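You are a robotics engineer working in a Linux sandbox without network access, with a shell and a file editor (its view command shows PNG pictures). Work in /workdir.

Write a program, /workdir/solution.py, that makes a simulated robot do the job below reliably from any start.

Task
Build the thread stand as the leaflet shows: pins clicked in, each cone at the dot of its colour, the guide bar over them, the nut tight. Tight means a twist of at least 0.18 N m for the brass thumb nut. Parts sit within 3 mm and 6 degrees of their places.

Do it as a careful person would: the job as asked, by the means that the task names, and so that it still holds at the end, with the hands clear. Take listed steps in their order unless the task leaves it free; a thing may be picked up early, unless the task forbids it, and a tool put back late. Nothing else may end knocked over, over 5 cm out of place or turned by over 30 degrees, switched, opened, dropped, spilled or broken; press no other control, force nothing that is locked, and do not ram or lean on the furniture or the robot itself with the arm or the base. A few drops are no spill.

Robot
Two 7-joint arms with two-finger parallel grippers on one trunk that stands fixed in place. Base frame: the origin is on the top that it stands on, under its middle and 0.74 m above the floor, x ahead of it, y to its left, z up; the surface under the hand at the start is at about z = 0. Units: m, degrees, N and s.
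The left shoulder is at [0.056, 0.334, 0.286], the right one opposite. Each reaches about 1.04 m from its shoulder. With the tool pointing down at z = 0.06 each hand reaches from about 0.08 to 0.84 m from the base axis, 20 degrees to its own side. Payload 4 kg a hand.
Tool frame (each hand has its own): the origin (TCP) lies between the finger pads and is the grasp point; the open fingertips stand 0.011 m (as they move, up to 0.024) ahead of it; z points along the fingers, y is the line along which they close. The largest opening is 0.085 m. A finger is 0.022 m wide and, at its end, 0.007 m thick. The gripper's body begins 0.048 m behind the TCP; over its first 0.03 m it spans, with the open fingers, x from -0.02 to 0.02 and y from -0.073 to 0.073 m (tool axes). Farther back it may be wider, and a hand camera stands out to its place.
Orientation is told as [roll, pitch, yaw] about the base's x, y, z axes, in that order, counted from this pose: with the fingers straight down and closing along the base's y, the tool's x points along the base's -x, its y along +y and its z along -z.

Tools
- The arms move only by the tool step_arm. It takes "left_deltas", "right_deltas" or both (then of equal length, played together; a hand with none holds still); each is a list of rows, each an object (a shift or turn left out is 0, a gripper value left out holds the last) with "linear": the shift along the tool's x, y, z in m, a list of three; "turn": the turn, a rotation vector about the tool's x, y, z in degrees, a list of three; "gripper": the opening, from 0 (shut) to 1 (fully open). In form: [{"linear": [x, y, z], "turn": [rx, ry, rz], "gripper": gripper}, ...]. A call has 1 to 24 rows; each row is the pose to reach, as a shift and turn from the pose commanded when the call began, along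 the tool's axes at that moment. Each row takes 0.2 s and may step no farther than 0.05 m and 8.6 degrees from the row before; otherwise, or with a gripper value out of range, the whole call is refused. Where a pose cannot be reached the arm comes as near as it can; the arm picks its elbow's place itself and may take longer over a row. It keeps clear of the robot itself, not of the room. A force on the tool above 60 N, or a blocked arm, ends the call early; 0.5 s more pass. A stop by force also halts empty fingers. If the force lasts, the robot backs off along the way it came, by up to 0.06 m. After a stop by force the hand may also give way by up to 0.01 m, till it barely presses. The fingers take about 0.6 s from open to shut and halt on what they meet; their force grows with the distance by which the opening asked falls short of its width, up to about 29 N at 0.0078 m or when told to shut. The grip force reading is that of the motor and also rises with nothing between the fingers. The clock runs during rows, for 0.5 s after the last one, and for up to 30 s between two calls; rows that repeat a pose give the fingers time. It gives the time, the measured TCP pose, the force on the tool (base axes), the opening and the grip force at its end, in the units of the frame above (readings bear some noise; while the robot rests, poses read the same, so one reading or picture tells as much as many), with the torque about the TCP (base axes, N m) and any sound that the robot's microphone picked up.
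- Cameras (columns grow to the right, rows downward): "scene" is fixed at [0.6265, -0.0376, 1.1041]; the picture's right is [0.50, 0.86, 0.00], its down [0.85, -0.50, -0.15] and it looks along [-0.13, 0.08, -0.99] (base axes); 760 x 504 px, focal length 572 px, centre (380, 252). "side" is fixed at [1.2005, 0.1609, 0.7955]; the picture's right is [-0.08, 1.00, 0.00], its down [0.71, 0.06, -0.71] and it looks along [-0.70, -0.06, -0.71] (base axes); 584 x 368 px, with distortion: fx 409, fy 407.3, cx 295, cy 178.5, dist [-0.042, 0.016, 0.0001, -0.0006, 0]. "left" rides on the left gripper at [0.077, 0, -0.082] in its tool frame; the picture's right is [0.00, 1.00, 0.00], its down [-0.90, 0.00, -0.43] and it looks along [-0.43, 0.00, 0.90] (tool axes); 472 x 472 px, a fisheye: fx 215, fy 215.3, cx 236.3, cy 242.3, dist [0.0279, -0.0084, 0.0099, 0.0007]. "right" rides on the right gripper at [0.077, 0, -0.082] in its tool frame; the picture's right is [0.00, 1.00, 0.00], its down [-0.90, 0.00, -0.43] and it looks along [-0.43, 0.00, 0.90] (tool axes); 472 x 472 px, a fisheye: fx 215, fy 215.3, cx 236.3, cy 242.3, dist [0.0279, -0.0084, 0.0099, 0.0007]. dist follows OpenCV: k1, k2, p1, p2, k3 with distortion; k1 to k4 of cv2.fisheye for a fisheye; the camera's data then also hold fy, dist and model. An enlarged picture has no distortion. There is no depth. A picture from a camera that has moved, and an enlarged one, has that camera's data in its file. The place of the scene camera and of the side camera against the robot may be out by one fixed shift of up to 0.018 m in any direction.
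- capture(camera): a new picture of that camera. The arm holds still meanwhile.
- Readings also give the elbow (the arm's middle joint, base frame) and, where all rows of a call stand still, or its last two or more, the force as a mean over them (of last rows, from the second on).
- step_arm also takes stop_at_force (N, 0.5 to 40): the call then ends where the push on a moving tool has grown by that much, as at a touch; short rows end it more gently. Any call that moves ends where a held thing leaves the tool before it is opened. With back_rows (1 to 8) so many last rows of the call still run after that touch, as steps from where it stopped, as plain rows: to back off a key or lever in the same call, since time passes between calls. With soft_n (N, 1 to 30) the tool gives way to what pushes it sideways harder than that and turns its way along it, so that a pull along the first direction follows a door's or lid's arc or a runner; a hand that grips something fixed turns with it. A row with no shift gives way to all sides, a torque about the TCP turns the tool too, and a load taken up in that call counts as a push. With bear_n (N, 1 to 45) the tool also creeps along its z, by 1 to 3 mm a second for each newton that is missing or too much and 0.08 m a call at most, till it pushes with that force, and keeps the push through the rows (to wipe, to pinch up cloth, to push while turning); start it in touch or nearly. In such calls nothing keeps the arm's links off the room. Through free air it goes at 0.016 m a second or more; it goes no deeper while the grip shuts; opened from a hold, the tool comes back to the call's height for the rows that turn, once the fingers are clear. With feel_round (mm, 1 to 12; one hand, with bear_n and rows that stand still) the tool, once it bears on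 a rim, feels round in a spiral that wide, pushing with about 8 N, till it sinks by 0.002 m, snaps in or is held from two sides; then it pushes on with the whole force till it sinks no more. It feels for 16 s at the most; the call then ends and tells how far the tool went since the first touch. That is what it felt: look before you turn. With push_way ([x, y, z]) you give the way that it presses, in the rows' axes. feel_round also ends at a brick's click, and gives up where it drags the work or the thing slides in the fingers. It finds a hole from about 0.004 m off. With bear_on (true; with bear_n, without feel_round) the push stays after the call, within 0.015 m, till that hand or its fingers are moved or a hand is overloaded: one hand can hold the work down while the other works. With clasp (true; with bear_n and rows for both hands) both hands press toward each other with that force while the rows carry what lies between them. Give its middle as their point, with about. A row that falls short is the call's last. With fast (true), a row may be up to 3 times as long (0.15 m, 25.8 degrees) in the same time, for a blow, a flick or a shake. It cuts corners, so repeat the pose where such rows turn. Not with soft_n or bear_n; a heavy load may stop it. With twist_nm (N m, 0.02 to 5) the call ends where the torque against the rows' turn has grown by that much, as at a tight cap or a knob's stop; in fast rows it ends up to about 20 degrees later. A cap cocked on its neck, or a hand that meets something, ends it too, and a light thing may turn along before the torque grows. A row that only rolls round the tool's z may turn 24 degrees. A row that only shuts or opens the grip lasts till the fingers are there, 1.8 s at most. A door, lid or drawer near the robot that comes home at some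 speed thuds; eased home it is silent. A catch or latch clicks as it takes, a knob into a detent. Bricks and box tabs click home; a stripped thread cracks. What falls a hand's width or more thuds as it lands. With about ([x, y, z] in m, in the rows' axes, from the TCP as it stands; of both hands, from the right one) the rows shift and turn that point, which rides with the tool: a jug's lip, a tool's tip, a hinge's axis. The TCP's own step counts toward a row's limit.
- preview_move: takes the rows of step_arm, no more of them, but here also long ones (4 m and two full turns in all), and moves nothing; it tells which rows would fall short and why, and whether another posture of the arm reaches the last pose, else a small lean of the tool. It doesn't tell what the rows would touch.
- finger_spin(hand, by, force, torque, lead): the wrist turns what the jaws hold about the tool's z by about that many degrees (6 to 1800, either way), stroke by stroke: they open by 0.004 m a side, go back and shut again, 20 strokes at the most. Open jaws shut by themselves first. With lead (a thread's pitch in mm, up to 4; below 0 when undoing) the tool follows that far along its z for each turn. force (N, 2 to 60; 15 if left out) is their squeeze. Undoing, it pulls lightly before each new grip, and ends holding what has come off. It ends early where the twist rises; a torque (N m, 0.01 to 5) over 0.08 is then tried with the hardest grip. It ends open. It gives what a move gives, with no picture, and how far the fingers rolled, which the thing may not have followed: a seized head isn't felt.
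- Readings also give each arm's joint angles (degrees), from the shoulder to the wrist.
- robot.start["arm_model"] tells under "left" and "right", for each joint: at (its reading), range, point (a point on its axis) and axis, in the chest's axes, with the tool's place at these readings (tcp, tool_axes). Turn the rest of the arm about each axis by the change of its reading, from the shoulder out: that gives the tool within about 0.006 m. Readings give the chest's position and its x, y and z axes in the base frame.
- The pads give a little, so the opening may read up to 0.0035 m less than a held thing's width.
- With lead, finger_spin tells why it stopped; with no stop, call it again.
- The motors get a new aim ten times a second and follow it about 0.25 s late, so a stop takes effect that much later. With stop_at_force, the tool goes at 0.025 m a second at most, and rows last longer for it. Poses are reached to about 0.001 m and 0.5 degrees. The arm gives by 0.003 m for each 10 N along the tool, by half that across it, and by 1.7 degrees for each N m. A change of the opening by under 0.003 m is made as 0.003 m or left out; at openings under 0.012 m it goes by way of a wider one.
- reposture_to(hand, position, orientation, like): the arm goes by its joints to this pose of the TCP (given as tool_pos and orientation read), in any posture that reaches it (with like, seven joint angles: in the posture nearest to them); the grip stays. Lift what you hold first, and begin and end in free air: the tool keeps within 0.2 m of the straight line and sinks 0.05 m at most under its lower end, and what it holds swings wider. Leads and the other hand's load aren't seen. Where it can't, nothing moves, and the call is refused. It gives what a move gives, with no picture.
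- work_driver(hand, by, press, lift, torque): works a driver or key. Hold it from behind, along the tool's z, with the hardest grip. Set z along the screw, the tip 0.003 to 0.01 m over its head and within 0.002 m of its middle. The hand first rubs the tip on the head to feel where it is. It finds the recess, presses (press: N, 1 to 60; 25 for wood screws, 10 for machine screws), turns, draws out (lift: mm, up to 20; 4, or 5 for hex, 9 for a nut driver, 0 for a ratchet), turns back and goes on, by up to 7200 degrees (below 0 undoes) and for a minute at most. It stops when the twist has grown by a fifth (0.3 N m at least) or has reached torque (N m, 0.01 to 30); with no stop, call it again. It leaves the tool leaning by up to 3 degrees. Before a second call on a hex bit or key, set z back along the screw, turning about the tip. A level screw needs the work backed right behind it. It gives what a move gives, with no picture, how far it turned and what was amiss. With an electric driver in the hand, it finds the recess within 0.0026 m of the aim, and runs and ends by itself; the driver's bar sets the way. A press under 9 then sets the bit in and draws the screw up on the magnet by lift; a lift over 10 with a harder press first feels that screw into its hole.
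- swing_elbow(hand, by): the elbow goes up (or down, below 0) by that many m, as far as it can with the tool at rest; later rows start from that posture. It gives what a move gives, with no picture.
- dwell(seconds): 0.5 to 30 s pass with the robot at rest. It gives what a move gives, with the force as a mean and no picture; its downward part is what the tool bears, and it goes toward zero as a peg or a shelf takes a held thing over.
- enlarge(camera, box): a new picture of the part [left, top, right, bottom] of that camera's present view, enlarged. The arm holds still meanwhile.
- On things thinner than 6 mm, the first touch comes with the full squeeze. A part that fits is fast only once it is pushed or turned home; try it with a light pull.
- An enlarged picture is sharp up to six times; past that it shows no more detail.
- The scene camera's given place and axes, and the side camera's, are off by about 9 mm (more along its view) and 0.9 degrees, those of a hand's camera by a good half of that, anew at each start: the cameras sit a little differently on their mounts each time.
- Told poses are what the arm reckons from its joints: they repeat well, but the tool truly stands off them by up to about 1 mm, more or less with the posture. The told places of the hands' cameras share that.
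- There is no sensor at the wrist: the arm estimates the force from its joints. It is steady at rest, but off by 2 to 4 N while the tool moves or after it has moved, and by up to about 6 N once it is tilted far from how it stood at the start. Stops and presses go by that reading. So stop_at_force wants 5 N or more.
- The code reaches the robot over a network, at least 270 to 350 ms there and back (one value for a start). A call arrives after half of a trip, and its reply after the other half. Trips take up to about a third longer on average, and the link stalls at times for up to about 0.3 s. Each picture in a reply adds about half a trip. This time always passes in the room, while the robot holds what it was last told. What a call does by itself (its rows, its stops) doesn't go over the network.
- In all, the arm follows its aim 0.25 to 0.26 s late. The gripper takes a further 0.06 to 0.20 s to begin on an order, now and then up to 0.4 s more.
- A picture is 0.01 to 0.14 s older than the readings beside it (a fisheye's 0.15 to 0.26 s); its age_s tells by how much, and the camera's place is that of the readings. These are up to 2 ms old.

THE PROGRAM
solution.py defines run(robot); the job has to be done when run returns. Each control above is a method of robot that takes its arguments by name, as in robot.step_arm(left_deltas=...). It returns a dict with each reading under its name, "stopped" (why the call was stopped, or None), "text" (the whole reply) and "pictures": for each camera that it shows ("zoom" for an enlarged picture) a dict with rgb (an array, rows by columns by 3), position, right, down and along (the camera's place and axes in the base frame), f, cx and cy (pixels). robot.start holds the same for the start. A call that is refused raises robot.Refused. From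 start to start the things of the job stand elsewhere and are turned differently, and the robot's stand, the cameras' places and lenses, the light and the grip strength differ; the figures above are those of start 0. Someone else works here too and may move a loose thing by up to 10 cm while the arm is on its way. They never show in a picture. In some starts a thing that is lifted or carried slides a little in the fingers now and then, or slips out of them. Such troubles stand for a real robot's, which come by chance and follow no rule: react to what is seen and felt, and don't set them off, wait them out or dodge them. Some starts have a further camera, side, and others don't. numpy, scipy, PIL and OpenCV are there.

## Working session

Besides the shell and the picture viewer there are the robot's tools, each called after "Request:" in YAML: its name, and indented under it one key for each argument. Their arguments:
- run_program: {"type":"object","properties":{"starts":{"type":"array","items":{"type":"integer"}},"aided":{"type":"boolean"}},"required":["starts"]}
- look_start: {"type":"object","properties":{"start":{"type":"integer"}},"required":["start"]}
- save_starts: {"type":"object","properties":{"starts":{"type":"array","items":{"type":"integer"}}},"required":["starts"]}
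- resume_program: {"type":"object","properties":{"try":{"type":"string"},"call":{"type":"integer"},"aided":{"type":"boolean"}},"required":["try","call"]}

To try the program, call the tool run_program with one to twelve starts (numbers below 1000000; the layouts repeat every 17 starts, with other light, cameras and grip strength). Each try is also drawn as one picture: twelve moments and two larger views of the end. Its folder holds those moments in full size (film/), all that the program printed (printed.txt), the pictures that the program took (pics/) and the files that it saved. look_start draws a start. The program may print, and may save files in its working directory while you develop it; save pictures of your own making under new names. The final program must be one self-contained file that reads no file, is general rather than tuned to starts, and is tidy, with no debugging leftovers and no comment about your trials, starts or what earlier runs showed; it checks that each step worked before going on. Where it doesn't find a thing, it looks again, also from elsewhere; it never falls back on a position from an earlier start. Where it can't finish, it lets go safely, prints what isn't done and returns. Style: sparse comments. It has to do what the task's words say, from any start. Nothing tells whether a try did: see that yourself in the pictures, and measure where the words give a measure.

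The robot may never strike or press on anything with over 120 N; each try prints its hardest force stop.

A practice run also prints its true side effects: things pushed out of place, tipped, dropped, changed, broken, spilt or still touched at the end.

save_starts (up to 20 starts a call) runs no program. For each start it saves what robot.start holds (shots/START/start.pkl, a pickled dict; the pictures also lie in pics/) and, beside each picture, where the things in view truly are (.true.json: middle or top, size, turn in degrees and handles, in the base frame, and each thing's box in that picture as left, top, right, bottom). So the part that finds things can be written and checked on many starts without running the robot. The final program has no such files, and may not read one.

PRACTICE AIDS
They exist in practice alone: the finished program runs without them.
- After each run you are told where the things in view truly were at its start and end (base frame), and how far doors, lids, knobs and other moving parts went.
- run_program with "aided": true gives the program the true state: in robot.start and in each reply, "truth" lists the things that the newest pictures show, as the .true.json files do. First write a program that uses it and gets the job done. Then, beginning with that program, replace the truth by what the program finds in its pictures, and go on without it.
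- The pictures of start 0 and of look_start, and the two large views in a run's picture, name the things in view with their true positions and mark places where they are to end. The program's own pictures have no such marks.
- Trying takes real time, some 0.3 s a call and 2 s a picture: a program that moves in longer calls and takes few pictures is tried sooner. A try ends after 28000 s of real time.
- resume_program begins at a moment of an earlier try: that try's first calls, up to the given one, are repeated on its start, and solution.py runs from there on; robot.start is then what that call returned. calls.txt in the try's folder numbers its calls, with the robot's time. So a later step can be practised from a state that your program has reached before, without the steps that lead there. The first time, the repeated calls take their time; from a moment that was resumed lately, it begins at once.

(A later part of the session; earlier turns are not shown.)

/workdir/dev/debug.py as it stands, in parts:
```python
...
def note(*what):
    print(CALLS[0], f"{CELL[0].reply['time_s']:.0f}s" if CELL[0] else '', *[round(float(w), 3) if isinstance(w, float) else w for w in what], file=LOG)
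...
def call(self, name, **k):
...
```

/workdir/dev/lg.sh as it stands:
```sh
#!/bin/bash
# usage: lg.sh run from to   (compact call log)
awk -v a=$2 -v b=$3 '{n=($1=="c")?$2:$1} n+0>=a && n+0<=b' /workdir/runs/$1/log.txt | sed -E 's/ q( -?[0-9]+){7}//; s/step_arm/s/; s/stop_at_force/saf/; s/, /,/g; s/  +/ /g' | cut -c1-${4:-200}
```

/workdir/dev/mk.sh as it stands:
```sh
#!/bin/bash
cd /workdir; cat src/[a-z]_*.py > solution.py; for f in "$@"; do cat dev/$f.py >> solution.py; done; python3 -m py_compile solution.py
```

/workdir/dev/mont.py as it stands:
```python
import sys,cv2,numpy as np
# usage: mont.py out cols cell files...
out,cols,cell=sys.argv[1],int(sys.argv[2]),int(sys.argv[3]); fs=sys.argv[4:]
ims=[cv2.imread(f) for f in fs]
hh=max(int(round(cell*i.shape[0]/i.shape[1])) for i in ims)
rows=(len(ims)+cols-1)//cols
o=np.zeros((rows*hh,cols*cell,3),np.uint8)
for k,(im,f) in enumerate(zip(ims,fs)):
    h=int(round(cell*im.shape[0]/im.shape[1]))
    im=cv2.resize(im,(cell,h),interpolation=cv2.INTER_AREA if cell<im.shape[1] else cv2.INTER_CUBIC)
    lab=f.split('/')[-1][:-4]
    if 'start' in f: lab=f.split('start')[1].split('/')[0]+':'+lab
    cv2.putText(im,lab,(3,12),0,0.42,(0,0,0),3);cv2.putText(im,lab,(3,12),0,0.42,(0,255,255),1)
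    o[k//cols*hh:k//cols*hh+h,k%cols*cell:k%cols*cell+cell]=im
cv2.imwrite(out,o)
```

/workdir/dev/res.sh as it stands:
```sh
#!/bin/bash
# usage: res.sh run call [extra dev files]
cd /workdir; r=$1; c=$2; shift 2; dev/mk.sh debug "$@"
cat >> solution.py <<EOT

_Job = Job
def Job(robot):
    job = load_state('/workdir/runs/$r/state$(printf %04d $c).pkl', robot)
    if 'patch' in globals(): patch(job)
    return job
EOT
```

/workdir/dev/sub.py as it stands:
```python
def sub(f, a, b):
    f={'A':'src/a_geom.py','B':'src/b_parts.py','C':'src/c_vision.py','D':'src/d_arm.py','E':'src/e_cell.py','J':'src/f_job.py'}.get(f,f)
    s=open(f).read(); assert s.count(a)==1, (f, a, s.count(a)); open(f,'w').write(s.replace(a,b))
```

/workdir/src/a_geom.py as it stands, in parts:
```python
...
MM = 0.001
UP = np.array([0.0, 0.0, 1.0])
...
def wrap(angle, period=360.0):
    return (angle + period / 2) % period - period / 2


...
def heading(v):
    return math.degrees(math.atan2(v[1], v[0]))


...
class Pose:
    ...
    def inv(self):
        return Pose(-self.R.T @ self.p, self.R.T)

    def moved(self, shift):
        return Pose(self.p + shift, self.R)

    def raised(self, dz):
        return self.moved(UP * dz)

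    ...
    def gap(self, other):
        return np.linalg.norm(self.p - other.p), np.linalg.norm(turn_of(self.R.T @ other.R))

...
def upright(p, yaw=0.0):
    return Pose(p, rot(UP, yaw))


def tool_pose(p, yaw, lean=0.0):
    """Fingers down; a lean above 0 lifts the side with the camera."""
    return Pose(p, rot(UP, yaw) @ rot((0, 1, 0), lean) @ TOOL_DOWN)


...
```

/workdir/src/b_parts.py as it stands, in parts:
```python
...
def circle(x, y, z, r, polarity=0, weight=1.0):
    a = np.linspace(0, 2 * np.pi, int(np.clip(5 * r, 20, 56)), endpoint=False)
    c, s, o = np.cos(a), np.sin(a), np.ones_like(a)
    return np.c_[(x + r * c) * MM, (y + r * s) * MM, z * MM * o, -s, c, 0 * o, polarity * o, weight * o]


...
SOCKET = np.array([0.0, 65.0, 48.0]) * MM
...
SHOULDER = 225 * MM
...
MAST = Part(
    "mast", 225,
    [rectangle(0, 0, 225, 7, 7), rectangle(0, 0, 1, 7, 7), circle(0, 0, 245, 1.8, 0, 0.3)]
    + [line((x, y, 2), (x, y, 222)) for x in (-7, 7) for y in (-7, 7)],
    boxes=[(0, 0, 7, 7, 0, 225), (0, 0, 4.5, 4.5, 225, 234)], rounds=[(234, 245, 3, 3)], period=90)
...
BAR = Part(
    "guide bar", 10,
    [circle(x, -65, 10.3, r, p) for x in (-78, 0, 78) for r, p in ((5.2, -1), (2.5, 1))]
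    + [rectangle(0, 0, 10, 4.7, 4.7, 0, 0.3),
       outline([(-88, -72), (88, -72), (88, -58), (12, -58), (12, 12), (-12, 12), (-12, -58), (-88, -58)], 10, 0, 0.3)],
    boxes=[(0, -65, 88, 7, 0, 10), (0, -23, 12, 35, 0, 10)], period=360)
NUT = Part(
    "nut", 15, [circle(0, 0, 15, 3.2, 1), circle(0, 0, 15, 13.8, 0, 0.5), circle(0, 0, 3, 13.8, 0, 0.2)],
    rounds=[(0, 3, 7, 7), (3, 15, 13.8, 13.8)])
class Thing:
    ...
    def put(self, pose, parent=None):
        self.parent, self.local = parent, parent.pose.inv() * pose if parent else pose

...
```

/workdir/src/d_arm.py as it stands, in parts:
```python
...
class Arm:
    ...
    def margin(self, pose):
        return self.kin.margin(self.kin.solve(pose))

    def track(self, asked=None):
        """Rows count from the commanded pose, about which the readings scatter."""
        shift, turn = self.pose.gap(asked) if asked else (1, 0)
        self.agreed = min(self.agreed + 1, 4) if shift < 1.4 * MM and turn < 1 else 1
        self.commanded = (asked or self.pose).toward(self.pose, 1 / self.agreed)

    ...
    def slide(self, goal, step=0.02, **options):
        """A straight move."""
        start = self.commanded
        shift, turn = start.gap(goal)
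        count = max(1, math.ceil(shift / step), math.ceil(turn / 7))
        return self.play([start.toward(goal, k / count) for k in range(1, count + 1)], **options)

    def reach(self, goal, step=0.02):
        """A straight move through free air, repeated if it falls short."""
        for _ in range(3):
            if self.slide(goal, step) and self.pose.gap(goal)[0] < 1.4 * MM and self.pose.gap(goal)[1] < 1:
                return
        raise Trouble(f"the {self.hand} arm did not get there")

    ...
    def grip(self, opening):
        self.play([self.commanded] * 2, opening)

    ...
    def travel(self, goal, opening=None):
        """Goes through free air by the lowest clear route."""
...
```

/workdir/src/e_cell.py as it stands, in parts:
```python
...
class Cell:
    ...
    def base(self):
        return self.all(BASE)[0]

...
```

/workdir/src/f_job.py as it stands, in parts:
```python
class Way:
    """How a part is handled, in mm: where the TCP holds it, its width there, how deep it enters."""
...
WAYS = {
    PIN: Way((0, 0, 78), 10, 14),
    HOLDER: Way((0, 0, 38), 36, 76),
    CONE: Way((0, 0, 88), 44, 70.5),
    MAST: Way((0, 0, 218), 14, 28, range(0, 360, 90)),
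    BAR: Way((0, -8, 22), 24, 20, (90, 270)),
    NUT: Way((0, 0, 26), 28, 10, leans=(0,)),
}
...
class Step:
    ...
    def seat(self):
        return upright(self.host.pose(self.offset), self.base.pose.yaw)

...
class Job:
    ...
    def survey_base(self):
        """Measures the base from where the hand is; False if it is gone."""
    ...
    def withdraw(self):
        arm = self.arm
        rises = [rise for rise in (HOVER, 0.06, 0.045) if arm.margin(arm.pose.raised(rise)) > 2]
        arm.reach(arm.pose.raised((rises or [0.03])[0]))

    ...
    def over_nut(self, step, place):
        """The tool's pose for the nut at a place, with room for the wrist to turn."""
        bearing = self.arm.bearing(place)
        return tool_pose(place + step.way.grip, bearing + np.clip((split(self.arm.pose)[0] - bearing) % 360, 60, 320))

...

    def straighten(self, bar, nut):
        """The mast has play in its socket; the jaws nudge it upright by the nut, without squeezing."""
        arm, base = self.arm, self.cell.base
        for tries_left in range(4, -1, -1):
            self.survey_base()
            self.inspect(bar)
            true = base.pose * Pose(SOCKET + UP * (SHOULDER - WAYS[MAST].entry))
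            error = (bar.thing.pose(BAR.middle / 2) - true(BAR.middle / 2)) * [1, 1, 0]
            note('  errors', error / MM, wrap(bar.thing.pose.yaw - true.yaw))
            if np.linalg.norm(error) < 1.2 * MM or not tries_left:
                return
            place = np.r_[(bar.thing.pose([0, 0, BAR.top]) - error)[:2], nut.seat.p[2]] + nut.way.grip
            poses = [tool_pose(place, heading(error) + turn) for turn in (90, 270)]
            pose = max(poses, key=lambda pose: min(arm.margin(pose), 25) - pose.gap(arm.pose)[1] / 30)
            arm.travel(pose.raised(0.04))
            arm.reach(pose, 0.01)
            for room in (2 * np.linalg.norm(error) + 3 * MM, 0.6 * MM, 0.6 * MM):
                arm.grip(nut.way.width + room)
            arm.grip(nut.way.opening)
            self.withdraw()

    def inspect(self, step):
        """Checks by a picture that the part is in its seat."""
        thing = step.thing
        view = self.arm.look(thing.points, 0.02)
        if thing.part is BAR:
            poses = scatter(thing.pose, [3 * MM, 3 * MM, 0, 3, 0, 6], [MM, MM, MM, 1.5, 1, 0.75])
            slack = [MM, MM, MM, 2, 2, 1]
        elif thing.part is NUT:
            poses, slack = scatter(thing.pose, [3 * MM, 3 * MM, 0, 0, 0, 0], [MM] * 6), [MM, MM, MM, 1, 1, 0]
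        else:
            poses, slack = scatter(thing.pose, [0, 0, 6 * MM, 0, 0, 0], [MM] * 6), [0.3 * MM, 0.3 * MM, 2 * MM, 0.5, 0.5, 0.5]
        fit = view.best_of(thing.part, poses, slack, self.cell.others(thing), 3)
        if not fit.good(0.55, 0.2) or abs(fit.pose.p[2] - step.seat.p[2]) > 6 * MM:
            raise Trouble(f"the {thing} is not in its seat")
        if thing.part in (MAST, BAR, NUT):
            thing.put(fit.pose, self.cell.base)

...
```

```bash
cd /workdir && python3 - <<'EOF'
exec(open('dev/sub.py').read())
s=open('src/f_job.py').read()
i=s.index('    def straighten(self'); j=s.index('    def inspect(self, step):')
s=s[:i]+'''    def nudge(self, way, place, direction, beyond):
        """Pushes the nut with one pad until it stands so far beyond a place, and eases off."""
        arm = self.arm
        poses = [tool_pose(place + way.grip, heading(direction) + turn) for turn in (90, 270)]
        pose = max(poses, key=lambda pose: min(arm.margin(pose), 25) - pose.gap(arm.pose)[1] / 30)
        arm.travel(pose.raised(0.04), way.opening)
        arm.reach(pose, 0.01)
        room = (arm.opening - way.width) / 2
        arm.slide(pose.moved(direction * (room + beyond)), MM)
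        arm.slide(pose.moved(direction * (room - 2 * MM)), 0.3 * MM)
        arm.reach(pose)
        self.withdraw()

    def straighten(self, bar, nut):
        """The bar's weight tips the mast in its socket; rocking it back moves its foot so that it stands upright."""
        for _ in range(6):
            self.survey_base()
            self.inspect(bar)
            true = self.cell.base.pose * Pose(SOCKET + UP * (SHOULDER - WAYS[MAST].entry))
            aside, back, _ = true.inv()(bar.thing.pose(BAR.middle / 2)) - BAR.middle / 2
            note('  errors', aside / MM, back / MM, wrap(bar.thing.pose.yaw - true.yaw))
            if math.hypot(aside, back) < 1.8 * MM:
                return
            if abs(aside) > 1.4 * MM:
                place = bar.thing.pose([0, 0, BAR.top])[:2] - true.R[:2, 0] * aside
                self.nudge(nut.way, np.r_[place, nut.seat.p[2]], -np.sign(aside) * true.R[:, 0], 0)
            else:
                self.nudge(nut.way, true([0, 0, BAR.top]), true.R[:, 1], 3.7 * MM)

'''+s[j:]
open('src/f_job.py','w').write(s)
sub('J','Way((0, 0, 26), 28, 10,','Way((0, 0, 26), 27.6, 10,')
sub('B','circle(0, 0, 3, 13.8, 0, 0.2)','circle(0, 0, 3.4, 13.7, 0, 0.2)')
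EOF
cat > dev/x5.py <<'EOF'
def patch(job):
    bar, nut = job.done[-1], job.steps[-1]
    def build():
        arm = job.arm; job.cell.reply = job.cell.robot.start; arm.track()
        nut.thing.put(nut.seat, job.cell.base)
        for k in range(4):
            job.straighten(bar, nut)
            job.cell.call('dwell', seconds=15)
            job.straighten(bar, nut)
            if k == 3: break
            note('== flick')
            arm.reach(job.over_nut(nut, nut.seat.p + [-0.001, (-0.003, 0.003, 0)[k], 0]), 0.01)
            arm.grip(0); arm.grip(0.05); job.withdraw()
    job.build = build
EOF
dev/res.sh 016_start9 274 x5
```

```text
(no output)
```

Request:
resume_program:
  try: "019_start9"
  call: 325

```text
start 9: the program ran to its end; ended at 942 s after 69 calls; force stops 0; side effects: none; picture: runs/022_start9/film.png
truly, at the start (base frame, m): thread stand base middle [0.398, 0.223, 0.024], turned -63.0 degrees; cone holder middle [0.545, 0.07, 0.025], turned -19.0 degrees; red thread cone middle [0.758, 0.435, 0.053], turned 50.0 degrees; cone holder middle [0.595, 0.156, 0.025], turned -8.0 degrees; yellow thread cone middle [0.585, 0.444, 0.053], turned 149.0 degrees; cone holder middle [0.781, 0.308, 0.025], turned -15.0 degrees; blue thread cone middle [0.555, 0.285, 0.053], turned -38.0 degrees; square mast middle [0.339, -0.048, 0.127], turned 37.0 degrees; thread guide bar middle [0.194, 0.079, 0.019], turned 53.0 degrees; spool pin middle [0.222, -0.136, 0.051], turned 37.0 degrees; spool pin middle [0.259, -0.108, 0.051], turned 37.0 degrees; spool pin middle [0.297, -0.08, 0.051], turned 37.0 degrees; brass thumb nut middle [0.51, -0.001, 0.008], turned -35.0 degrees; pin block middle [0.282, -0.091, 0.013],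 turned 37.0 degrees; wooden rest middle [0.2, 0.074, 0.007], turned 53.0 degrees; black thread cone middle [0.612, 0.35, 0.053], turned 45.0 degrees
truly, at the end (base frame, m): thread stand base middle [0.398, 0.223, 0.024], turned -63.0 degrees; cone holder middle [0.416, 0.145, 0.045], turned -17.0 degrees; red thread cone middle [0.345, 0.284, 0.078], turned -93.0 degrees; cone holder middle [0.346, 0.284, 0.045], turned -31.0 degrees; yellow thread cone middle [0.382, 0.215, 0.078], turned 166.0 degrees; cone holder middle [0.381, 0.214, 0.045], turned -147.0 degrees; blue thread cone middle [0.416, 0.145, 0.078], turned -161.0 degrees; square mast middle [0.438, 0.244, 0.143], turned 27.0 degrees; thread guide bar middle [0.411, 0.231, 0.25], turned -65.0 degrees; spool pin middle [0.346, 0.284, 0.051], turned -134.0 degrees; spool pin middle [0.381, 0.215, 0.051], turned 77.0 degrees; spool pin middle [0.416, 0.145, 0.051], turned 159.0 degrees; brass thumb nut middle [0.438, 0.244, 0.262], turned -38.0 degrees; black thread cone middle [0.612, 0.35, 0.053], turned 45.0 degrees; thread stand leaflet middle [0.36, 0.58, 0.133], turned 39.0 degrees
```

```bash
cd /workdir && grep 'errors\|==\|!!\|dwell' runs/022_start9/log.txt | cut -c1-50
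```

```text
278 770s   errors -4.151 -3.725 -1.331
288 788s   errors -0.699 -3.192 -1.324
297 812s   errors -0.066 -0.391 -1.093
  c 298 dwell r 0 {'seconds': 15} [0.2897, -0.6574
300 829s   errors -0.216 -0.368 -1.205
300 829s == flick
306 838s   errors -0.224 -2.045 -1.789
314 854s   errors 0.625 0.434 -1.974
  c 315 dwell r 0 {'seconds': 15} [0.2897, -0.6574
317 872s   errors 0.804 0.192 -2.146
317 872s == flick
323 881s   errors 0.826 -0.853 -3.08
  c 324 dwell r 0 {'seconds': 15} [0.2897, -0.6574
326 898s   errors 0.705 -1.027 -3.192
326 898s == flick
332 907s   errors 1.221 -2.762 -2.321
340 924s   errors 1.005 -0.205 -2.333
  c 341 dwell r 0 {'seconds': 15} [0.2897, -0.6574
343 941s   errors 0.829 -0.043 -2.118
```

```bash
cd /workdir && dev/mk.sh debug && cat > dev/sm.sh <<'EOF'
#!/bin/bash
# summary of a batch: sm.sh 023
cd /workdir; for d in $(ls -d runs/$1_* | sort -t t -k3 -n); do echo "## $d $(grep -c '== mount' $d/log.txt) mounts; $(tail -1 $d/log.txt | cut -c1-10)"; grep -h '!!\|-> seek\|-> click\|calibrate right\|errors\|heard: [^s]\|left the\|state not' $d/log.txt | sed -E 's/ q( -?[0-9]+){7}//; s/  +/ /g' | cut -c1-${2:-220}; done
EOF
chmod +x dev/sm.sh
```

```text
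(no output)
```

Request:
run_program:
  starts: [10,11,12,13,15,17,18,19,20,21]

```text
start 10: the program ran to its end; ended at 794 s after 315 calls; force stops 0; side effects: none; picture: runs/023_start10/film.png
truly, at the start (base frame, m): thread stand base middle [0.374, 0.206, 0.024], turned 108.0 degrees; cone holder middle [0.687, 0.266, 0.025], turned -63.0 degrees; red thread cone middle [0.688, 0.479, 0.053], turned -152.0 degrees; cone holder middle [0.518, 0.05, 0.025], turned -36.0 degrees; yellow thread cone middle [0.529, 0.409, 0.053], turned -102.0 degrees; cone holder middle [0.789, 0.45, 0.025], turned -36.0 degrees; blue thread cone middle [0.602, 0.221, 0.053], turned 62.0 degrees; square mast middle [0.345, -0.056, 0.127], turned 63.0 degrees; thread guide bar middle [0.129, 0.11, 0.019], turned 58.0 degrees; spool pin middle [0.277, -0.187, 0.051], turned 63.0 degrees; spool pin middle [0.299, -0.145, 0.051], turned 63.0 degrees; spool pin middle [0.321, -0.103, 0.051], turned 63.0 degrees; brass thumb nut middle [0.444, 0.014, 0.008], turned 25.0 degrees; black thread cone middle [0.612, 0.35, 0.053], turned 45.0 degrees; thread stand leaflet middle [0.339, 0.557, 0.133], turned 42.0 degrees; pin block middle [0.312, -0.12, 0.013], turned 63.0 degrees
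truly, at the end (base frame, m): thread stand base middle [0.374, 0.206, 0.024], turned 108.0 degrees; cone holder middle [0.392, 0.211, 0.045], turned 121.0 degrees; red thread cone middle [0.416, 0.138, 0.078], turned 76.0 degrees; cone holder middle [0.417, 0.137, 0.045], turned 112.0 degrees; yellow thread cone middle [0.392, 0.211, 0.078], turned 86.0 degrees; cone holder middle [0.368, 0.285, 0.045], turned 44.0 degrees; blue thread cone middle [0.367, 0.285, 0.078], turned 171.0 degrees; square mast middle [0.331, 0.191, 0.143], turned -162.0 degrees; thread guide bar middle [0.359, 0.201, 0.25], turned 108.0 degrees; spool pin middle [0.417, 0.138, 0.051], turned 48.0 degrees; spool pin middle [0.392, 0.212, 0.051], turned 49.0 degrees; spool pin middle [0.367, 0.286, 0.051], turned -132.0 degrees; brass thumb nut middle [0.331, 0.191, 0.262], turned -145.0 degrees; thread stand leaflet middle [0.339, 0.557, 0.133], turned 42.0 degrees

start 11: the program ran to its end; ended at 462 s after 237 calls; force stops 0; side effects: none; picture: runs/023_start11/film.png
truly, at the start (base frame, m): thread stand base middle [0.362, 0.141, 0.024], turned 41.0 degrees; cone holder middle [0.268, 0.24, 0.025], turned -13.0 degrees; red thread cone middle [0.564, 0.49, 0.053], turned -37.0 degrees; cone holder middle [0.489, 0.066, 0.025], turned 178.0 degrees; yellow thread cone middle [0.462, 0.419, 0.053], turned 4.0 degrees; cone holder middle [0.684, 0.402, 0.025], turned 114.0 degrees; blue thread cone middle [0.558, 0.214, 0.053], turned 13.0 degrees; square mast middle [0.302, -0.089, 0.127], turned 33.0 degrees; thread guide bar middle [0.116, -0.041, 0.019], turned 45.0 degrees; spool pin middle [0.178, -0.169, 0.051], turned 33.0 degrees; spool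 pin middle [0.218, -0.144, 0.051], turned 33.0 degrees; spool pin middle [0.257, -0.118, 0.051], turned 33.0 degrees; brass thumb nut middle [0.396, 0.013, 0.008], turned -126.0 degrees; black thread cone middle [0.541, 0.35, 0.053], turned 45.0 degrees; pin block middle [0.241, -0.128, 0.013], turned 33.0 degrees; wooden rest middle [0.122, -0.046, 0.007], turned 45.0 degrees
truly, at the end (base frame, m): thread stand base middle [0.362, 0.141, 0.024], turned 41.0 degrees; cone holder middle [0.375, 0.126, 0.045], turned -11.0 degrees; red thread cone middle [0.564, 0.49, 0.053], turned -37.0 degrees; cone holder middle [0.518, 0.114, 0.018], turned 79.0 degrees; yellow thread cone middle [0.462, 0.419, 0.053], turned 4.0 degrees; cone holder middle [0.317, 0.074, 0.045], turned -44.0 degrees; blue thread cone middle [0.558, 0.214, 0.053], turned 13.0 degrees; square mast middle [0.302, -0.089, 0.127], turned 33.0 degrees; thread guide bar middle [0.116, -0.041, 0.019], turned 45.0 degrees; spool pin middle [0.317, 0.075, 0.051], turned -159.0 degrees; spool pin middle [0.375, 0.126, 0.051], turned -79.0 degrees; spool pin middle [0.434, 0.178, 0.051], turned -96.0 degrees; brass thumb nut middle [0.396, 0.013, 0.008], turned -126.0 degrees
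Trying again: the cone holder slipped out of the fingers.
Trying again: the cone holder is nowhere to be seen.
Trying again: the cone holder is nowhere to be seen.
Not finished: the cone holder could not be fitted

start 12: the program ran to its end; ended at 852 s after 358 calls; force stops 0; side effects: none; picture: runs/023_start12/film.png
truly, at the start (base frame, m): thread stand base middle [0.399, 0.164, 0.024], turned 52.0 degrees; cone holder middle [0.564, 0.107, 0.025], turned -21.0 degrees; red thread cone middle [0.743, 0.487, 0.053], turned -156.0 degrees; cone holder middle [0.275, 0.307, 0.025], turned -48.0 degrees; yellow thread cone middle [0.459, 0.412, 0.053], turned -69.0 degrees; cone holder middle [0.682, 0.28, 0.025], turned -18.0 degrees; blue thread cone middle [0.631, 0.162, 0.053], turned 129.0 degrees; square mast middle [0.339, -0.098, 0.127], turned 34.0 degrees; thread guide bar middle [0.164, 0.059, 0.019], turned 47.0 degrees; spool pin middle [0.217, -0.18, 0.051], turned 34.0 degrees; spool pin middle [0.256, -0.154, 0.051], turned 34.0 degrees; spool pin middle [0.295, -0.127, 0.051], turned 34.0 degrees; brass thumb nut middle [0.516, 0.016, 0.008], turned 66.0 degrees; black thread cone middle [0.612, 0.35, 0.053], turned 45.0 degrees; thread stand leaflet middle [0.319, 0.564, 0.133], turned 45.0 degrees; pin block middle [0.279, -0.138, 0.013], turned 34.0 degrees
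truly, at the end (base frame, m): thread stand base middle [0.399, 0.164, 0.024], turned 52.0 degrees; cone holder middle [0.415, 0.152, 0.045], turned 51.0 degrees; red thread cone middle [0.366, 0.091, 0.078], turned -105.0 degrees; cone holder middle [0.367, 0.091, 0.045], turned -36.0 degrees; yellow thread cone middle [0.415, 0.153, 0.078], turned -38.0 degrees; cone holder middle [0.463, 0.214, 0.045], turned 53.0 degrees; blue thread cone middle [0.463, 0.214, 0.078], turned -179.0 degrees; square mast middle [0.363, 0.193, 0.143], turned 140.0 degrees; thread guide bar middle [0.386, 0.173, 0.25], turned 49.0 degrees; spool pin middle [0.366, 0.091, 0.051], turned 152.0 degrees; spool pin middle [0.414, 0.153, 0.051], turned 92.0 degrees; spool pin middle [0.463, 0.214, 0.051], turned 72.0 degrees; brass thumb nut middle [0.363, 0.193, 0.262], turned 161.0 degrees; thread stand leaflet middle [0.319, 0.564, 0.133], turned 45.0 degrees
Trying again: the nut is not between the fingers.

start 13: the program ran to its end; ended at 639 s after 320 calls; force stops 0; side effects: none; picture: runs/023_start13/film.png
truly, at the start (base frame, m): thread stand base middle [0.411, 0.148, 0.024], turned 45.0 degrees; cone holder middle [0.274, 0.221, 0.025], turned -65.0 degrees; red thread cone middle [0.708, 0.53, 0.053], turned -59.0 degrees; cone holder middle [0.698, 0.409, 0.025], turned 146.0 degrees; yellow thread cone middle [0.488, 0.361, 0.053], turned -73.0 degrees; cone holder middle [0.682, 0.255, 0.025], turned -42.0 degrees; blue thread cone middle [0.56, 0.281, 0.053], turned -62.0 degrees; square mast middle [0.307, -0.067, 0.127], turned 61.0 degrees; thread guide bar middle [0.133, 0.125, 0.019], turned 13.0 degrees; spool pin middle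 [0.236, -0.195, 0.051], turned 61.0 degrees; spool pin middle [0.259, -0.154, 0.051], turned 61.0 degrees; spool pin middle [0.282, -0.113, 0.051], turned 61.0 degrees; brass thumb nut middle [0.519, 0.08, 0.008], turned -27.0 degrees; thread stand leaflet middle [0.355, 0.541, 0.133], turned 50.0 degrees; black thread cone middle [0.612, 0.35, 0.053], turned 45.0 degrees; pin block middle [0.273, -0.13, 0.013], turned 61.0 degrees
truly, at the end (base frame, m): thread stand base middle [0.411, 0.148, 0.024], turned 45.0 degrees; cone holder middle [0.37, 0.079, 0.045], turned 179.0 degrees; red thread cone middle [0.37, 0.079, 0.078], turned 46.0 degrees; cone holder middle [0.48, 0.19, 0.045], turned 111.0 degrees; yellow thread cone middle [0.425, 0.135, 0.078], turned 52.0 degrees; cone holder middle [0.424, 0.134, 0.045], turned -18.0 degrees; blue thread cone middle [0.479, 0.19, 0.078], turned -12.0 degrees; square mast middle [0.378, 0.18, 0.143], turned 135.0 degrees; thread guide bar middle [0.134, 0.126, 0.019], turned 13.0 degrees; spool pin middle [0.369, 0.079, 0.051], turned -95.0 degrees; spool pin middle [0.424, 0.134, 0.052], turned -105.0 degrees; spool pin middle [0.48, 0.19, 0.051], turned 164.0 degrees; brass thumb nut middle [0.519, 0.08, 0.008], turned -27.0 degrees; wooden rest middle [0.136, 0.118, 0.007], turned 13.0 degrees; pin block middle [0.273, -0.13, 0.013], turned 61.0 degrees
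Trying again: the left arm did not get there.
Trying again: the blue cone slipped out of the fingers.
Trying again: the fingers did not close on the guide bar.
Trying again: the fingers did not close on the guide bar.
Trying again: the fingers did not close on the guide bar.
Not finished: the guide bar could not be fitted

start 15: the program ran to its end; ended at 510 s after 270 calls; force stops 0; side effects: none; picture: runs/023_start15/film.png
truly, at the start (base frame, m): thread stand base middle [0.384, 0.2, 0.024], turned -72.0 degrees; cone holder middle [0.465, 0.008, 0.025], turned 119.0 degrees; red thread cone middle [0.724, 0.428, 0.053], turned -23.0 degrees; cone holder middle [0.788, 0.328, 0.025], turned -106.0 degrees; yellow thread cone middle [0.439, 0.384, 0.053], turned 171.0 degrees; cone holder middle [0.609, 0.463, 0.025], turned -40.0 degrees; blue thread cone middle [0.581, 0.239, 0.053], turned 21.0 degrees; square mast middle [0.381, -0.069, 0.127], turned 55.0 degrees; thread guide bar middle [0.191, -0.032, 0.019], turned 65.0 degrees; spool pin middle [0.296, -0.188, 0.051], turned 55.0 degrees; spool pin middle [0.323, -0.15, 0.051], turned 55.0 degrees; spool pin middle [0.351, -0.112, 0.051], turned 55.0 degrees; brass thumb nut middle [0.566, 0.072, 0.008], turned 141.0 degrees; black thread cone middle [0.612, 0.35, 0.053], turned 45.0 degrees; pin block middle [0.34, -0.127, 0.013], turned 55.0 degrees; thread stand leaflet middle [0.287, 0.509, 0.133], turned 40.0 degrees
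truly, at the end (base frame, m): thread stand base middle [0.384, 0.2, 0.024], turned -72.0 degrees; cone holder middle [0.341, 0.268, 0.045], turned 29.0 degrees; red thread cone middle [0.342, 0.268, 0.078], turned 85.0 degrees; cone holder middle [0.366, 0.194, 0.045], turned 0.0 degrees; yellow thread cone middle [0.366, 0.194, 0.078], turned 179.0 degrees; cone holder middle [0.39, 0.12, 0.045], turned 167.0 degrees; blue thread cone middle [0.388, 0.121, 0.078], turned -91.0 degrees; square mast middle [0.427, 0.214, 0.143], turned 18.0 degrees; thread guide bar middle [0.19, -0.031, 0.019], turned 64.0 degrees; spool pin middle [0.341, 0.268, 0.051], turned 168.0 degrees; spool pin middle [0.366, 0.194, 0.051], turned 68.0 degrees; spool pin middle [0.39, 0.12, 0.051], turned 149.0 degrees; brass thumb nut middle [0.566, 0.072, 0.008], turned 141.0 degrees; wooden rest middle [0.197, -0.035, 0.007], turned 64.0 degrees; pin block middle [0.339, -0.127, 0.013], turned 55.0 degrees
Trying again: the fingers did not close on the guide bar.
Trying again: the fingers did not close on the guide bar.
Trying again: the fingers did not close on the guide bar.
Not finished: the guide bar could not be fitted

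start 17: the program ran to its end; ended at 816 s after 337 calls; force stops 0; side effects: none; picture: runs/023_start17/film.png
truly, at the start (base frame, m): thread stand base middle [0.371, 0.191, 0.024], turned 160.0 degrees; cone holder middle [0.467, -0.033, 0.025], turned -41.0 degrees; red thread cone middle [0.694, 0.425, 0.053], turned 64.0 degrees; cone holder middle [0.687, 0.234, 0.025], turned 174.0 degrees; yellow thread cone middle [0.424, 0.378, 0.053], turned 50.0 degrees; cone holder middle [0.791, 0.291, 0.025], turned 64.0 degrees; blue thread cone middle [0.536, 0.278, 0.053], turned 39.0 degrees; square mast middle [0.363, -0.12, 0.127], turned 40.0 degrees; thread guide bar middle [0.224, -0.007, 0.019], turned 55.0 degrees; spool pin middle [0.25, -0.215, 0.051], turned 40.0 degrees; spool pin middle [0.286, -0.185, 0.051], turned 40.0 degrees; spool pin middle [0.322, -0.154, 0.051], turned 40.0 degrees; brass thumb nut middle [0.414, -0.073, 0.008], turned -39.0 degrees; black thread cone middle [0.612, 0.35, 0.053], turned 45.0 degrees; pin block middle [0.308, -0.167, 0.013], turned 40.0 degrees; thread stand leaflet middle [0.345, 0.538, 0.133], turned 42.0 degrees
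truly, at the end (base frame, m): thread stand base middle [0.371, 0.191, 0.024], turned 160.0 degrees; cone holder middle [0.451, 0.183, 0.045], turned -161.0 degrees; red thread cone middle [0.452, 0.183, 0.078], turned 44.0 degrees; cone holder middle [0.378, 0.209, 0.045], turned 54.0 degrees; yellow thread cone middle [0.378, 0.209, 0.078], turned 71.0 degrees; cone holder middle [0.305, 0.235, 0.045], turned 164.0 degrees; blue thread cone middle [0.305, 0.236, 0.078], turned 159.0 degrees; square mast middle [0.356, 0.147, 0.143], turned -111.0 degrees; thread guide bar middle [0.367, 0.175, 0.25], turned 158.0 degrees; spool pin middle [0.451, 0.182, 0.051], turned 40.0 degrees; spool pin middle [0.378, 0.209, 0.051], turned 40.0 degrees; spool pin middle [0.304, 0.235, 0.051], turned 140.0 degrees; brass thumb nut middle [0.356, 0.148, 0.262], turned -157.0 degrees; thread stand leaflet middle [0.345, 0.538, 0.133], turned 42.0 degrees

start 18: the program ran to its end; ended at 832 s after 341 calls; force stops 0; side effects: none; picture: runs/023_start18/film.png
truly, at the start (base frame, m): thread stand base middle [0.389, 0.134, 0.024], turned 84.0 degrees; cone holder middle [0.463, 0.331, 0.025], turned 140.0 degrees; red thread cone middle [0.74, 0.349, 0.053], turned 170.0 degrees; cone holder middle [0.637, 0.154, 0.025], turned -40.0 degrees; yellow thread cone middle [0.518, 0.406, 0.053], turned 102.0 degrees; cone holder middle [0.766, 0.234, 0.025], turned -13.0 degrees; blue thread cone middle [0.552, 0.233, 0.053], turned 32.0 degrees; square mast middle [0.377, -0.115, 0.127], turned 49.0 degrees; thread guide bar middle [0.228, -0.069, 0.019], turned 63.0 degrees; spool pin middle [0.281, -0.226, 0.051], turned 49.0 degrees; spool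 pin middle [0.311, -0.191, 0.051], turned 49.0 degrees; spool pin middle [0.342, -0.155, 0.051], turned 49.0 degrees; brass thumb nut middle [0.45, -0.043, 0.008], turned 149.0 degrees; black thread cone middle [0.647, 0.315, 0.053], turned 45.0 degrees; pin block middle [0.33, -0.169, 0.013], turned 49.0 degrees; thread stand leaflet middle [0.391, 0.544, 0.133], turned 49.0 degrees
truly, at the end (base frame, m): thread stand base middle [0.389, 0.134, 0.024], turned 84.0 degrees; cone holder middle [0.4, 0.055, 0.045], turned 125.0 degrees; red thread cone middle [0.4, 0.054, 0.078], turned -26.0 degrees; cone holder middle [0.416, 0.209, 0.045], turned 105.0 degrees; yellow thread cone middle [0.407, 0.132, 0.078], turned -95.0 degrees; cone holder middle [0.408, 0.132, 0.045], turned -129.0 degrees; blue thread cone middle [0.415, 0.209, 0.078], turned 117.0 degrees; square mast middle [0.343, 0.139, 0.143], turned 173.0 degrees; thread guide bar middle [0.373, 0.135, 0.25], turned 82.0 degrees; spool pin middle [0.4, 0.054, 0.051], turned 27.0 degrees; spool pin middle [0.407, 0.132, 0.051], turned -136.0 degrees; spool pin middle [0.415, 0.21, 0.051], turned -136.0 degrees; brass thumb nut middle [0.343, 0.139, 0.263], turned -58.0 degrees; thread stand leaflet middle [0.391, 0.544, 0.133], turned 49.0 degrees
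Trying again: the cone holder is not between the fingers.

start 19: the program ran to its end; ended at 830 s after 350 calls; force stops 0; side effects: stand cone black was pushed out of place; picture: runs/023_start19/film.png
truly, at the start (base frame, m): thread stand base middle [0.325, 0.105, 0.024], turned 54.0 degrees; cone holder middle [0.618, 0.068, 0.025], turned 175.0 degrees; red thread cone middle [0.747, 0.415, 0.053], turned -89.0 degrees; cone holder middle [0.841, 0.362, 0.025], turned 17.0 degrees; yellow thread cone middle [0.499, 0.266, 0.053], turned -73.0 degrees; cone holder middle [0.673, 0.221, 0.025], turned 99.0 degrees; blue thread cone middle [0.54, 0.011, 0.053], turned 141.0 degrees; square mast middle [0.418, -0.099, 0.127], turned 33.0 degrees; thread guide bar middle [0.129, -0.071, 0.019], turned 46.0 degrees; spool pin middle [0.295, -0.179, 0.051], turned 33.0 degrees; spool pin middle [0.334, -0.154, 0.051], turned 33.0 degrees; spool pin middle [0.374, -0.128, 0.051], turned 33.0 degrees; brass thumb nut middle [0.488, -0.041, 0.008], turned 140.0 degrees; black thread cone middle [0.612, 0.279, 0.053], turned 45.0 degrees; pin block middle [0.358, -0.139, 0.013], turned 33.0 degrees; thread stand leaflet middle [0.364, 0.5, 0.133], turned 42.0 degrees
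truly, at the end (base frame, m): thread stand base middle [0.325, 0.105, 0.024], turned 54.0 degrees; cone holder middle [0.295, 0.031, 0.045], turned 27.0 degrees; red thread cone middle [0.296, 0.031, 0.078], turned 3.0 degrees; cone holder middle [0.341, 0.094, 0.045], turned 73.0 degrees; yellow thread cone middle [0.341, 0.094, 0.078], turned 82.0 degrees; cone holder middle [0.386, 0.158, 0.045], turned -67.0 degrees; blue thread cone middle [0.54, 0.011, 0.053], turned 141.0 degrees; square mast middle [0.288, 0.131, 0.143], turned 144.0 degrees; thread guide bar middle [0.313, 0.113, 0.25], turned 53.0 degrees; spool pin middle [0.295, 0.03, 0.051], turned -145.0 degrees; spool pin middle [0.34, 0.094, 0.051], turned -166.0 degrees; spool pin middle [0.386, 0.157, 0.051], turned 117.0 degrees; brass thumb nut middle [0.289, 0.13, 0.263], turned -83.0 degrees; thread stand leaflet middle [0.364, 0.5, 0.133], turned 42.0 degrees
Trying again: this is no blue cone.
Trying again: the fingers did not close on the guide bar.

start 20: the program ran to its end; ended at 237 s after 119 calls; force stops 0; side effects: stand holder is still touched; picture: runs/023_start20/film.png
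truly, at the start (base frame, m): thread stand base middle [0.402, 0.132, 0.024], turned -108.0 degrees; cone holder middle [0.558, 0.017, 0.025], turned 90.0 degrees; red thread cone middle [0.65, 0.493, 0.053], turned -15.0 degrees; cone holder middle [0.491, 0.476, 0.025], turned 52.0 degrees; yellow thread cone middle [0.419, 0.39, 0.053], turned -100.0 degrees; cone holder middle [0.759, 0.406, 0.025], turned 77.0 degrees; blue thread cone middle [0.539, 0.3, 0.053], turned 125.0 degrees; square mast middle [0.319, -0.063, 0.127], turned 61.0 degrees; thread guide bar middle [0.137, -0.038, 0.019], turned 54.0 degrees; spool pin middle [0.248, -0.192, 0.051], turned 61.0 degrees; spool pin middle [0.271, -0.151, 0.051], turned 61.0 degrees; spool pin middle [0.294, -0.11, 0.051], turned 61.0 degrees; brass thumb nut middle [0.439, -0.047, 0.008], turned -108.0 degrees; black thread cone middle [0.612, 0.35, 0.053], turned 45.0 degrees; thread stand leaflet middle [0.292, 0.5, 0.133], turned 45.0 degrees; pin block middle [0.284, -0.126, 0.013], turned 61.0 degrees
truly, at the end (base frame, m): thread stand base middle [0.402, 0.132, 0.024], turned -108.0 degrees; cone holder middle [0.558, 0.017, 0.025], turned 90.0 degrees; red thread cone middle [0.65, 0.493, 0.053], turned -15.0 degrees; cone holder middle [0.389, 0.233, 0.208], turned 64.0 degrees; yellow thread cone middle [0.419, 0.39, 0.053], turned -100.0 degrees; cone holder middle [0.759, 0.406, 0.025], turned 77.0 degrees; blue thread cone middle [0.539, 0.3, 0.053], turned 125.0 degrees; square mast middle [0.319, -0.063, 0.127], turned 61.0 degrees; thread guide bar middle [0.137, -0.038, 0.019], turned 54.0 degrees; spool pin middle [0.407, 0.212, 0.052], turned 121.0 degrees; spool pin middle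 [0.384, 0.138, 0.051], turned 32.0 degrees; spool pin middle [0.36, 0.064, 0.051], turned -128.0 degrees; brass thumb nut middle [0.439, -0.047, 0.008], turned -108.0 degrees; thread stand leaflet middle [0.293, 0.5, 0.133], turned 46.0 degrees; black thread cone middle [0.612, 0.35, 0.053], turned 45.0 degrees; wooden rest middle [0.143, -0.043, 0.007], turned 54.0 degrees
Trying again: the cone holder can't be made out in the hand.
Trying again: the cone holder can't be made out in the hand.
Trying again: the cone holder can't be made out in the hand.
Not finished: the cone holder could not be fitted

start 21: the program ran to its end; ended at 928 s after 379 calls; force stops 0; side effects: none; picture: runs/023_start21/film.png
truly, at the start (base frame, m): thread stand base middle [0.342, 0.156, 0.024], turned 164.0 degrees; cone holder middle [0.683, 0.293, 0.025], turned 162.0 degrees; red thread cone middle [0.757, 0.418, 0.053], turned 63.0 degrees; cone holder middle [0.729, 0.215, 0.025], turned 37.0 degrees; yellow thread cone middle [0.496, 0.428, 0.053], turned -68.0 degrees; cone holder middle [0.609, 0.459, 0.025], turned 171.0 degrees; blue thread cone middle [0.578, 0.183, 0.053], turned -15.0 degrees; square mast middle [0.379, -0.077, 0.127], turned 48.0 degrees; thread guide bar middle [0.195, -0.04, 0.019], turned 32.0 degrees; spool pin middle [0.28, -0.186, 0.051], turned 48.0 degrees; spool pin middle [0.312, -0.151, 0.051], turned 48.0 degrees; spool pin middle [0.343, -0.116, 0.051], turned 48.0 degrees; brass thumb nut middle [0.556, 0.076, 0.008], turned 129.0 degrees; pin block middle [0.33, -0.13, 0.013], turned 48.0 degrees; black thread cone middle [0.612, 0.35, 0.053], turned 45.0 degrees; wooden rest middle [0.199, -0.047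, 0.007], turned 32.0 degrees
truly, at the end (base frame, m): thread stand base middle [0.342, 0.156, 0.024], turned 164.0 degrees; cone holder middle [0.423, 0.152, 0.045], turned -13.0 degrees; red thread cone middle [0.423, 0.153, 0.078], turned 148.0 degrees; cone holder middle [0.348, 0.174, 0.045], turned -100.0 degrees; yellow thread cone middle [0.347, 0.175, 0.078], turned 176.0 degrees; cone holder middle [0.273, 0.195, 0.045], turned -65.0 degrees; blue thread cone middle [0.273, 0.196, 0.078], turned 109.0 degrees; square mast middle [0.33, 0.112, 0.143], turned -108.0 degrees; thread guide bar middle [0.339, 0.14, 0.25], turned 161.0 degrees; spool pin middle [0.422, 0.152, 0.051], turned -76.0 degrees; spool pin middle [0.347, 0.174, 0.051], turned 112.0 degrees; spool pin middle [0.272, 0.195, 0.051], turned 152.0 degrees; brass thumb nut middle [0.33, 0.112, 0.262], turned -3.0 degrees; thread stand leaflet middle [0.423, 0.589, 0.133], turned 49.0 degrees
Trying again: the cone holder is not between the fingers.
Trying again: the cone holder did not go in.
Trying again: the fingers did not close on the guide bar.
```

```bash
cd /workdir; dev/sm.sh 023
```

```text
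## runs/023_start10 12 mounts;   c 315 re
305 766s errors -0.429 -1.956 -1.976
313 786s errors 0.747 -1.068 -1.303
## runs/023_start11 6 mounts; 237 461s !
 c 164 step_arm l 24 [0.4764, 0.0922, 0.1378] [0.1, 0.4, 110.4] F [-0.6, -1.0, -0.4] Tz -0.25 o 0.0132 3 ['heard: thud', 'stopped in row 16 (left hand): the held thing left the tool']
164 336s !! TROUBLE in bring the cone holder slipped out of the fingers
168 343s -> seek cone holder
199 396s !! TROUBLE in seek the cone holder is nowhere to be seen
204 405s -> seek cone holder
235 458s !! TROUBLE in seek the cone holder is nowhere to be seen
237 461s !! TROUBLE in mount the cone holder could not be fitted
## runs/023_start12 12 mounts;   c 358 re
52 128s -> seek pin block
318 606s !! TROUBLE in fetch the nut is not between the fingers
322 611s -> seek nut
356 843s errors -0.582 0.626 -2.415
## runs/023_start13 11 mounts; 320 639s !
77 180s !! TROUBLE in enter the left arm did not get there
116 254s -> calibrate right
 c 252 step_arm l 11 [0.5271, 0.2588, 0.1737] [-0.1, 0.1, 58.6] F [0.6, 0.3, -0.7] Tz -0.03 o 0.0053 2 ['stopped in row 6 (left hand): the held thing left the tool']
252 521s !! TROUBLE in bring the blue cone slipped out of the fingers
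256 527s -> seek blue cone
302 610s !! TROUBLE in fetch the fingers did not close on the guide bar
310 622s !! TROUBLE in fetch the fingers did not close on the guide bar
318 635s !! TROUBLE in fetch the fingers did not close on the guide bar
320 639s !! TROUBLE in mount the guide bar could not be fitted
## runs/023_start15 11 mounts; 270 510s !
252 482s !! TROUBLE in fetch the fingers did not close on the guide bar
260 495s !! TROUBLE in fetch the fingers did not close on the guide bar
268 507s !! TROUBLE in fetch the fingers did not close on the guide bar
270 510s !! TROUBLE in mount the guide bar could not be fitted
## runs/023_start17 12 mounts;   c 337 re
30 84s -> seek pin block
33 89s -> seek pin block
58 133s -> seek pin block
61 137s -> seek pin block
335 807s errors -0.267 0.248 -2.39
## runs/023_start18 12 mounts;   c 341 re
116 237s !! TROUBLE in fetch the cone holder is not between the fingers
120 243s -> seek cone holder
339 823s errors -0.402 -0.445 -1.943
## runs/023_start19 12 mounts;   c 350 re
49 124s -> seek pin block
239 470s !! TROUBLE in fetch this is no blue cone
292 556s !! TROUBLE in fetch the fingers did not close on the guide bar
348 821s errors -0.466 -1.298 -1.262
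## runs/023_start20 4 mounts; 119 237s !
108 220s !! TROUBLE in bring the cone holder can't be made out in the hand
113 227s !! TROUBLE in bring the cone holder can't be made out in the hand
118 233s !! TROUBLE in bring the cone holder can't be made out in the hand
119 237s !! TROUBLE in mount the cone holder could not be fitted
## runs/023_start21 12 mounts;   c 379 re
141 290s !! TROUBLE in fetch the cone holder is not between the fingers
145 296s -> seek cone holder
210 429s !! TROUBLE in enter the cone holder did not go in
319 647s !! TROUBLE in fetch the fingers did not close on the guide bar
377 918s errors -0.546 0.439 -2.647
```

```bash
cd /workdir && dev/lg.sh 023_start15 244 253 170; echo; dev/lg.sh 023_start13 299 302 170; echo; dev/lg.sh 023_start19 289 300 170; echo; grep 'at .*cone \|plan\|mount.*cone$' runs/023_start19/log.txt | grep -v holder | cut -c1-100 | head -30
```

```text
 c 244 s l 5 [0.4249,0.214,0.3192] [-0.1,0.0,17.5] F [0.5,0.5,-0.9] Tz -0.18 o 0.0363 0 
245 467s inspect best_of mast [0.03 0.1 0.33] [-0. 0.24 0.02] sup 0.92 seen 0.47
245 467s == mount guide bar
245 467s plan left [-206. -12.] [161.4 -17.18 14. ]
 c 246 s l 24 [0.1685,-0.021,0.1283] [-0.1,-12.0,154.0] F [-0.4,0.3,0.2] Tz 0.1 o 0.0465 0 
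 c 247 s l 2 [0.1688,-0.0204,0.116] [-0.1,-12.0,154.1] F [0.7,-0.7,1.9] Tz 0.04 o 0.0465 0 
248 475s refind find guide bar [ 1.87 -0.5 0.63] 64.3 sup 0.99 seen 1.0
 c 249 s l 1 [0.1706,-0.021,0.101] [0.0,-12.0,154.6] F [-0.6,-0.4,2.5] Tz -0.12 o 0.0465 0 
 c 250 s l 14 {'saf': 10} [0.171,-0.0214,0.0359] [0.0,-11.9,154.6] F [0.4,0.2,2.9] Tz 0.12 o 0.0465 0 
251 480s fetch fit guide bar [-0.45 -0.07 0.22] [ 0.04 -0.28 -0.02] sup 0.98 seen 1.0
 c 252 s l 2 [0.1702,-0.0215,0.0361] [0.0,-11.9,154.6] F [0.7,0.2,4.0] Tz 0.04 o 0.0389 24 
252 482s !! TROUBLE in fetch the fingers did not close on the guide bar
252 482s -> recover guide bar
 c 253 s l 2 [0.1702,-0.0216,0.0361] [0.0,-11.9,154.6] F [0.8,0.3,2.6] Tz 0.05 o 0.0465 0 

 c 299 s l 1 [0.1282,0.1483,0.1008] [0.1,-12.2,102.8] F [-0.7,1.1,0.6] Tz 0.02 o 0.0465 0 
 c 300 s l 13 {'saf': 10} [0.1281,0.1477,0.0359] [0.1,-12.1,102.9] F [0.3,-0.3,3.2] Tz 0.11 o 0.0465 0 
301 607s fetch fit guide bar [-0.12 0.13 -0.25] [0.26 0.13 0. ] sup 0.98 seen 1.0
 c 302 s l 2 [0.128,0.148,0.0359] [0.1,-12.1,102.9] F [0.2,0.4,3.3] Tz 0.12 o 0.0399 32 
302 610s !! TROUBLE in fetch the fingers did not close on the guide bar
302 610s -> recover guide bar

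 c 289 s l 1 [0.1132,-0.0549,0.1004] [-0.1,-12.2,135.8] F [-1.6,0.3,-0.8] Tz 0.02 o 0.046 0 
 c 290 s l 13 {'saf': 10} [0.1128,-0.0552,0.0358] [-0.1,-12.2,135.7] F [-0.3,-0.1,-0.1] Tz -0.02 o 0.046 0 
291 554s fetch fit guide bar [-0.02 -0.01 0.29] [-0.17 -0.23 0.01] sup 0.99 seen 1.0
 c 292 s l 2 [0.1129,-0.0554,0.0361] [-0.1,-12.1,135.7] F [-0.2,-0.3,-0.2] Tz -0.03 o 0.04 37 
292 556s !! TROUBLE in fetch the fingers did not close on the guide bar
292 556s -> recover guide bar
 c 293 s l 2 [0.1128,-0.0554,0.036] [-0.1,-12.1,135.7] F [-0.2,-0.1,-0.2] Tz -0.06 o 0.0464 0 
 c 294 s l 5 [0.1128,-0.056,0.1162] [0.0,-12.0,135.7] F [-1.1,0.2,-2.4] Tz -0.25 o 0.0464 0 
294 560s plan left [-224. 0.] [107.08 -49.5 14. ]
 c 295 s l 5 [0.1123,-0.0545,0.1163] [0.0,-0.1,135.8] F [-1.1,-0.5,0.0] Tz -0.11 o 0.0464 0 
296 562s refind find guide bar [0.36 0.43 0.54] 45.5 sup 0.98 seen 1.0
 c 297 s l 1 [0.1129,-0.0551,0.1008] [0.0,-0.1,135.3] F [-0.5,-0.1,0.4] Tz -0.13 o 0.0464 0 
 c 298 s l 13 {'saf': 10} [0.1134,-0.0542,0.0358] [0.0,-0.1,135.3] F [0.1,0.0,0.8] Tz 0.29 o 0.0464 0 
299 566s fetch fit guide bar [-0.29 -0.25 0.18] [-0.18 -0.19 -0.02] sup 0.95 seen 1.0
 c 300 s l 2 [0.1137,-0.0552,0.0381] [0.1,0.1,135.3] F [0.3,0.2,5.6] Tz 0.17 o 0.024 37 

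27 77s   at blue cone [565.93  19.55   0.  ] 0 tilt 0
27 77s   at yellow cone [529.72 275.36   0.  ] 0 tilt 0
27 77s   at blue cone [642.8  287.35   0.  ] 0 tilt 0
27 77s   at red cone [780.8  420.88   0.  ] 0 tilt 0
45 114s   plan left [33.  0.] [ 260.89 -181.5     6.  ]
52 128s   plan left [33.  0.] [ 294.74 -178.51    6.  ]
76 167s   plan left [33.  0.] [ 334.1  -153.69    6.  ]
101 210s   plan left [ 73. -12.] [ 373.62 -127.84    6.  ]
124 250s   plan left [60.  0.] [617.89  63.97   0.  ]
147 292s   plan left [-180.   25.] [846.44 354.81   0.  ]
169 333s   plan left [-260.    0.] [675.83 216.64   0.  ]
193 378s == mount red cone
193 378s   plan left [-200.   12.] [752.98 409.13   0.  ]
213 417s == mount yellow cone
213 417s   plan left [40.  0.] [501.9  263.61   0.  ]
235 460s == mount blue cone
235 460s   plan left [40.  0.] [614.98 275.6    0.  ]
241 473s   plan left [40.  0.] [612.17 279.42   0.  ]
260 504s   plan left [33.  0.] [418.22 -98.86   4.  ]
284 542s   plan left [-225.  -12.] [104.66 -45.86  14.  ]
294 560s   plan left [-224.    0.] [107.08 -49.5   14.  ]
313 588s   plan left [0. 0.] [486.53 -43.43   0.  ]
```

```bash
cd /workdir && python3 dev/mont.py tmp/m.png 3 472 runs/023_start15/v251_fetch* runs/023_start13/v301_fetch* runs/023_start20/v108_gauge_bes* runs/023_start12/v318_fetch* runs/023_start18/v116_fetch* runs/023_start19/v239_refind*
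```

```text
(no output)
```

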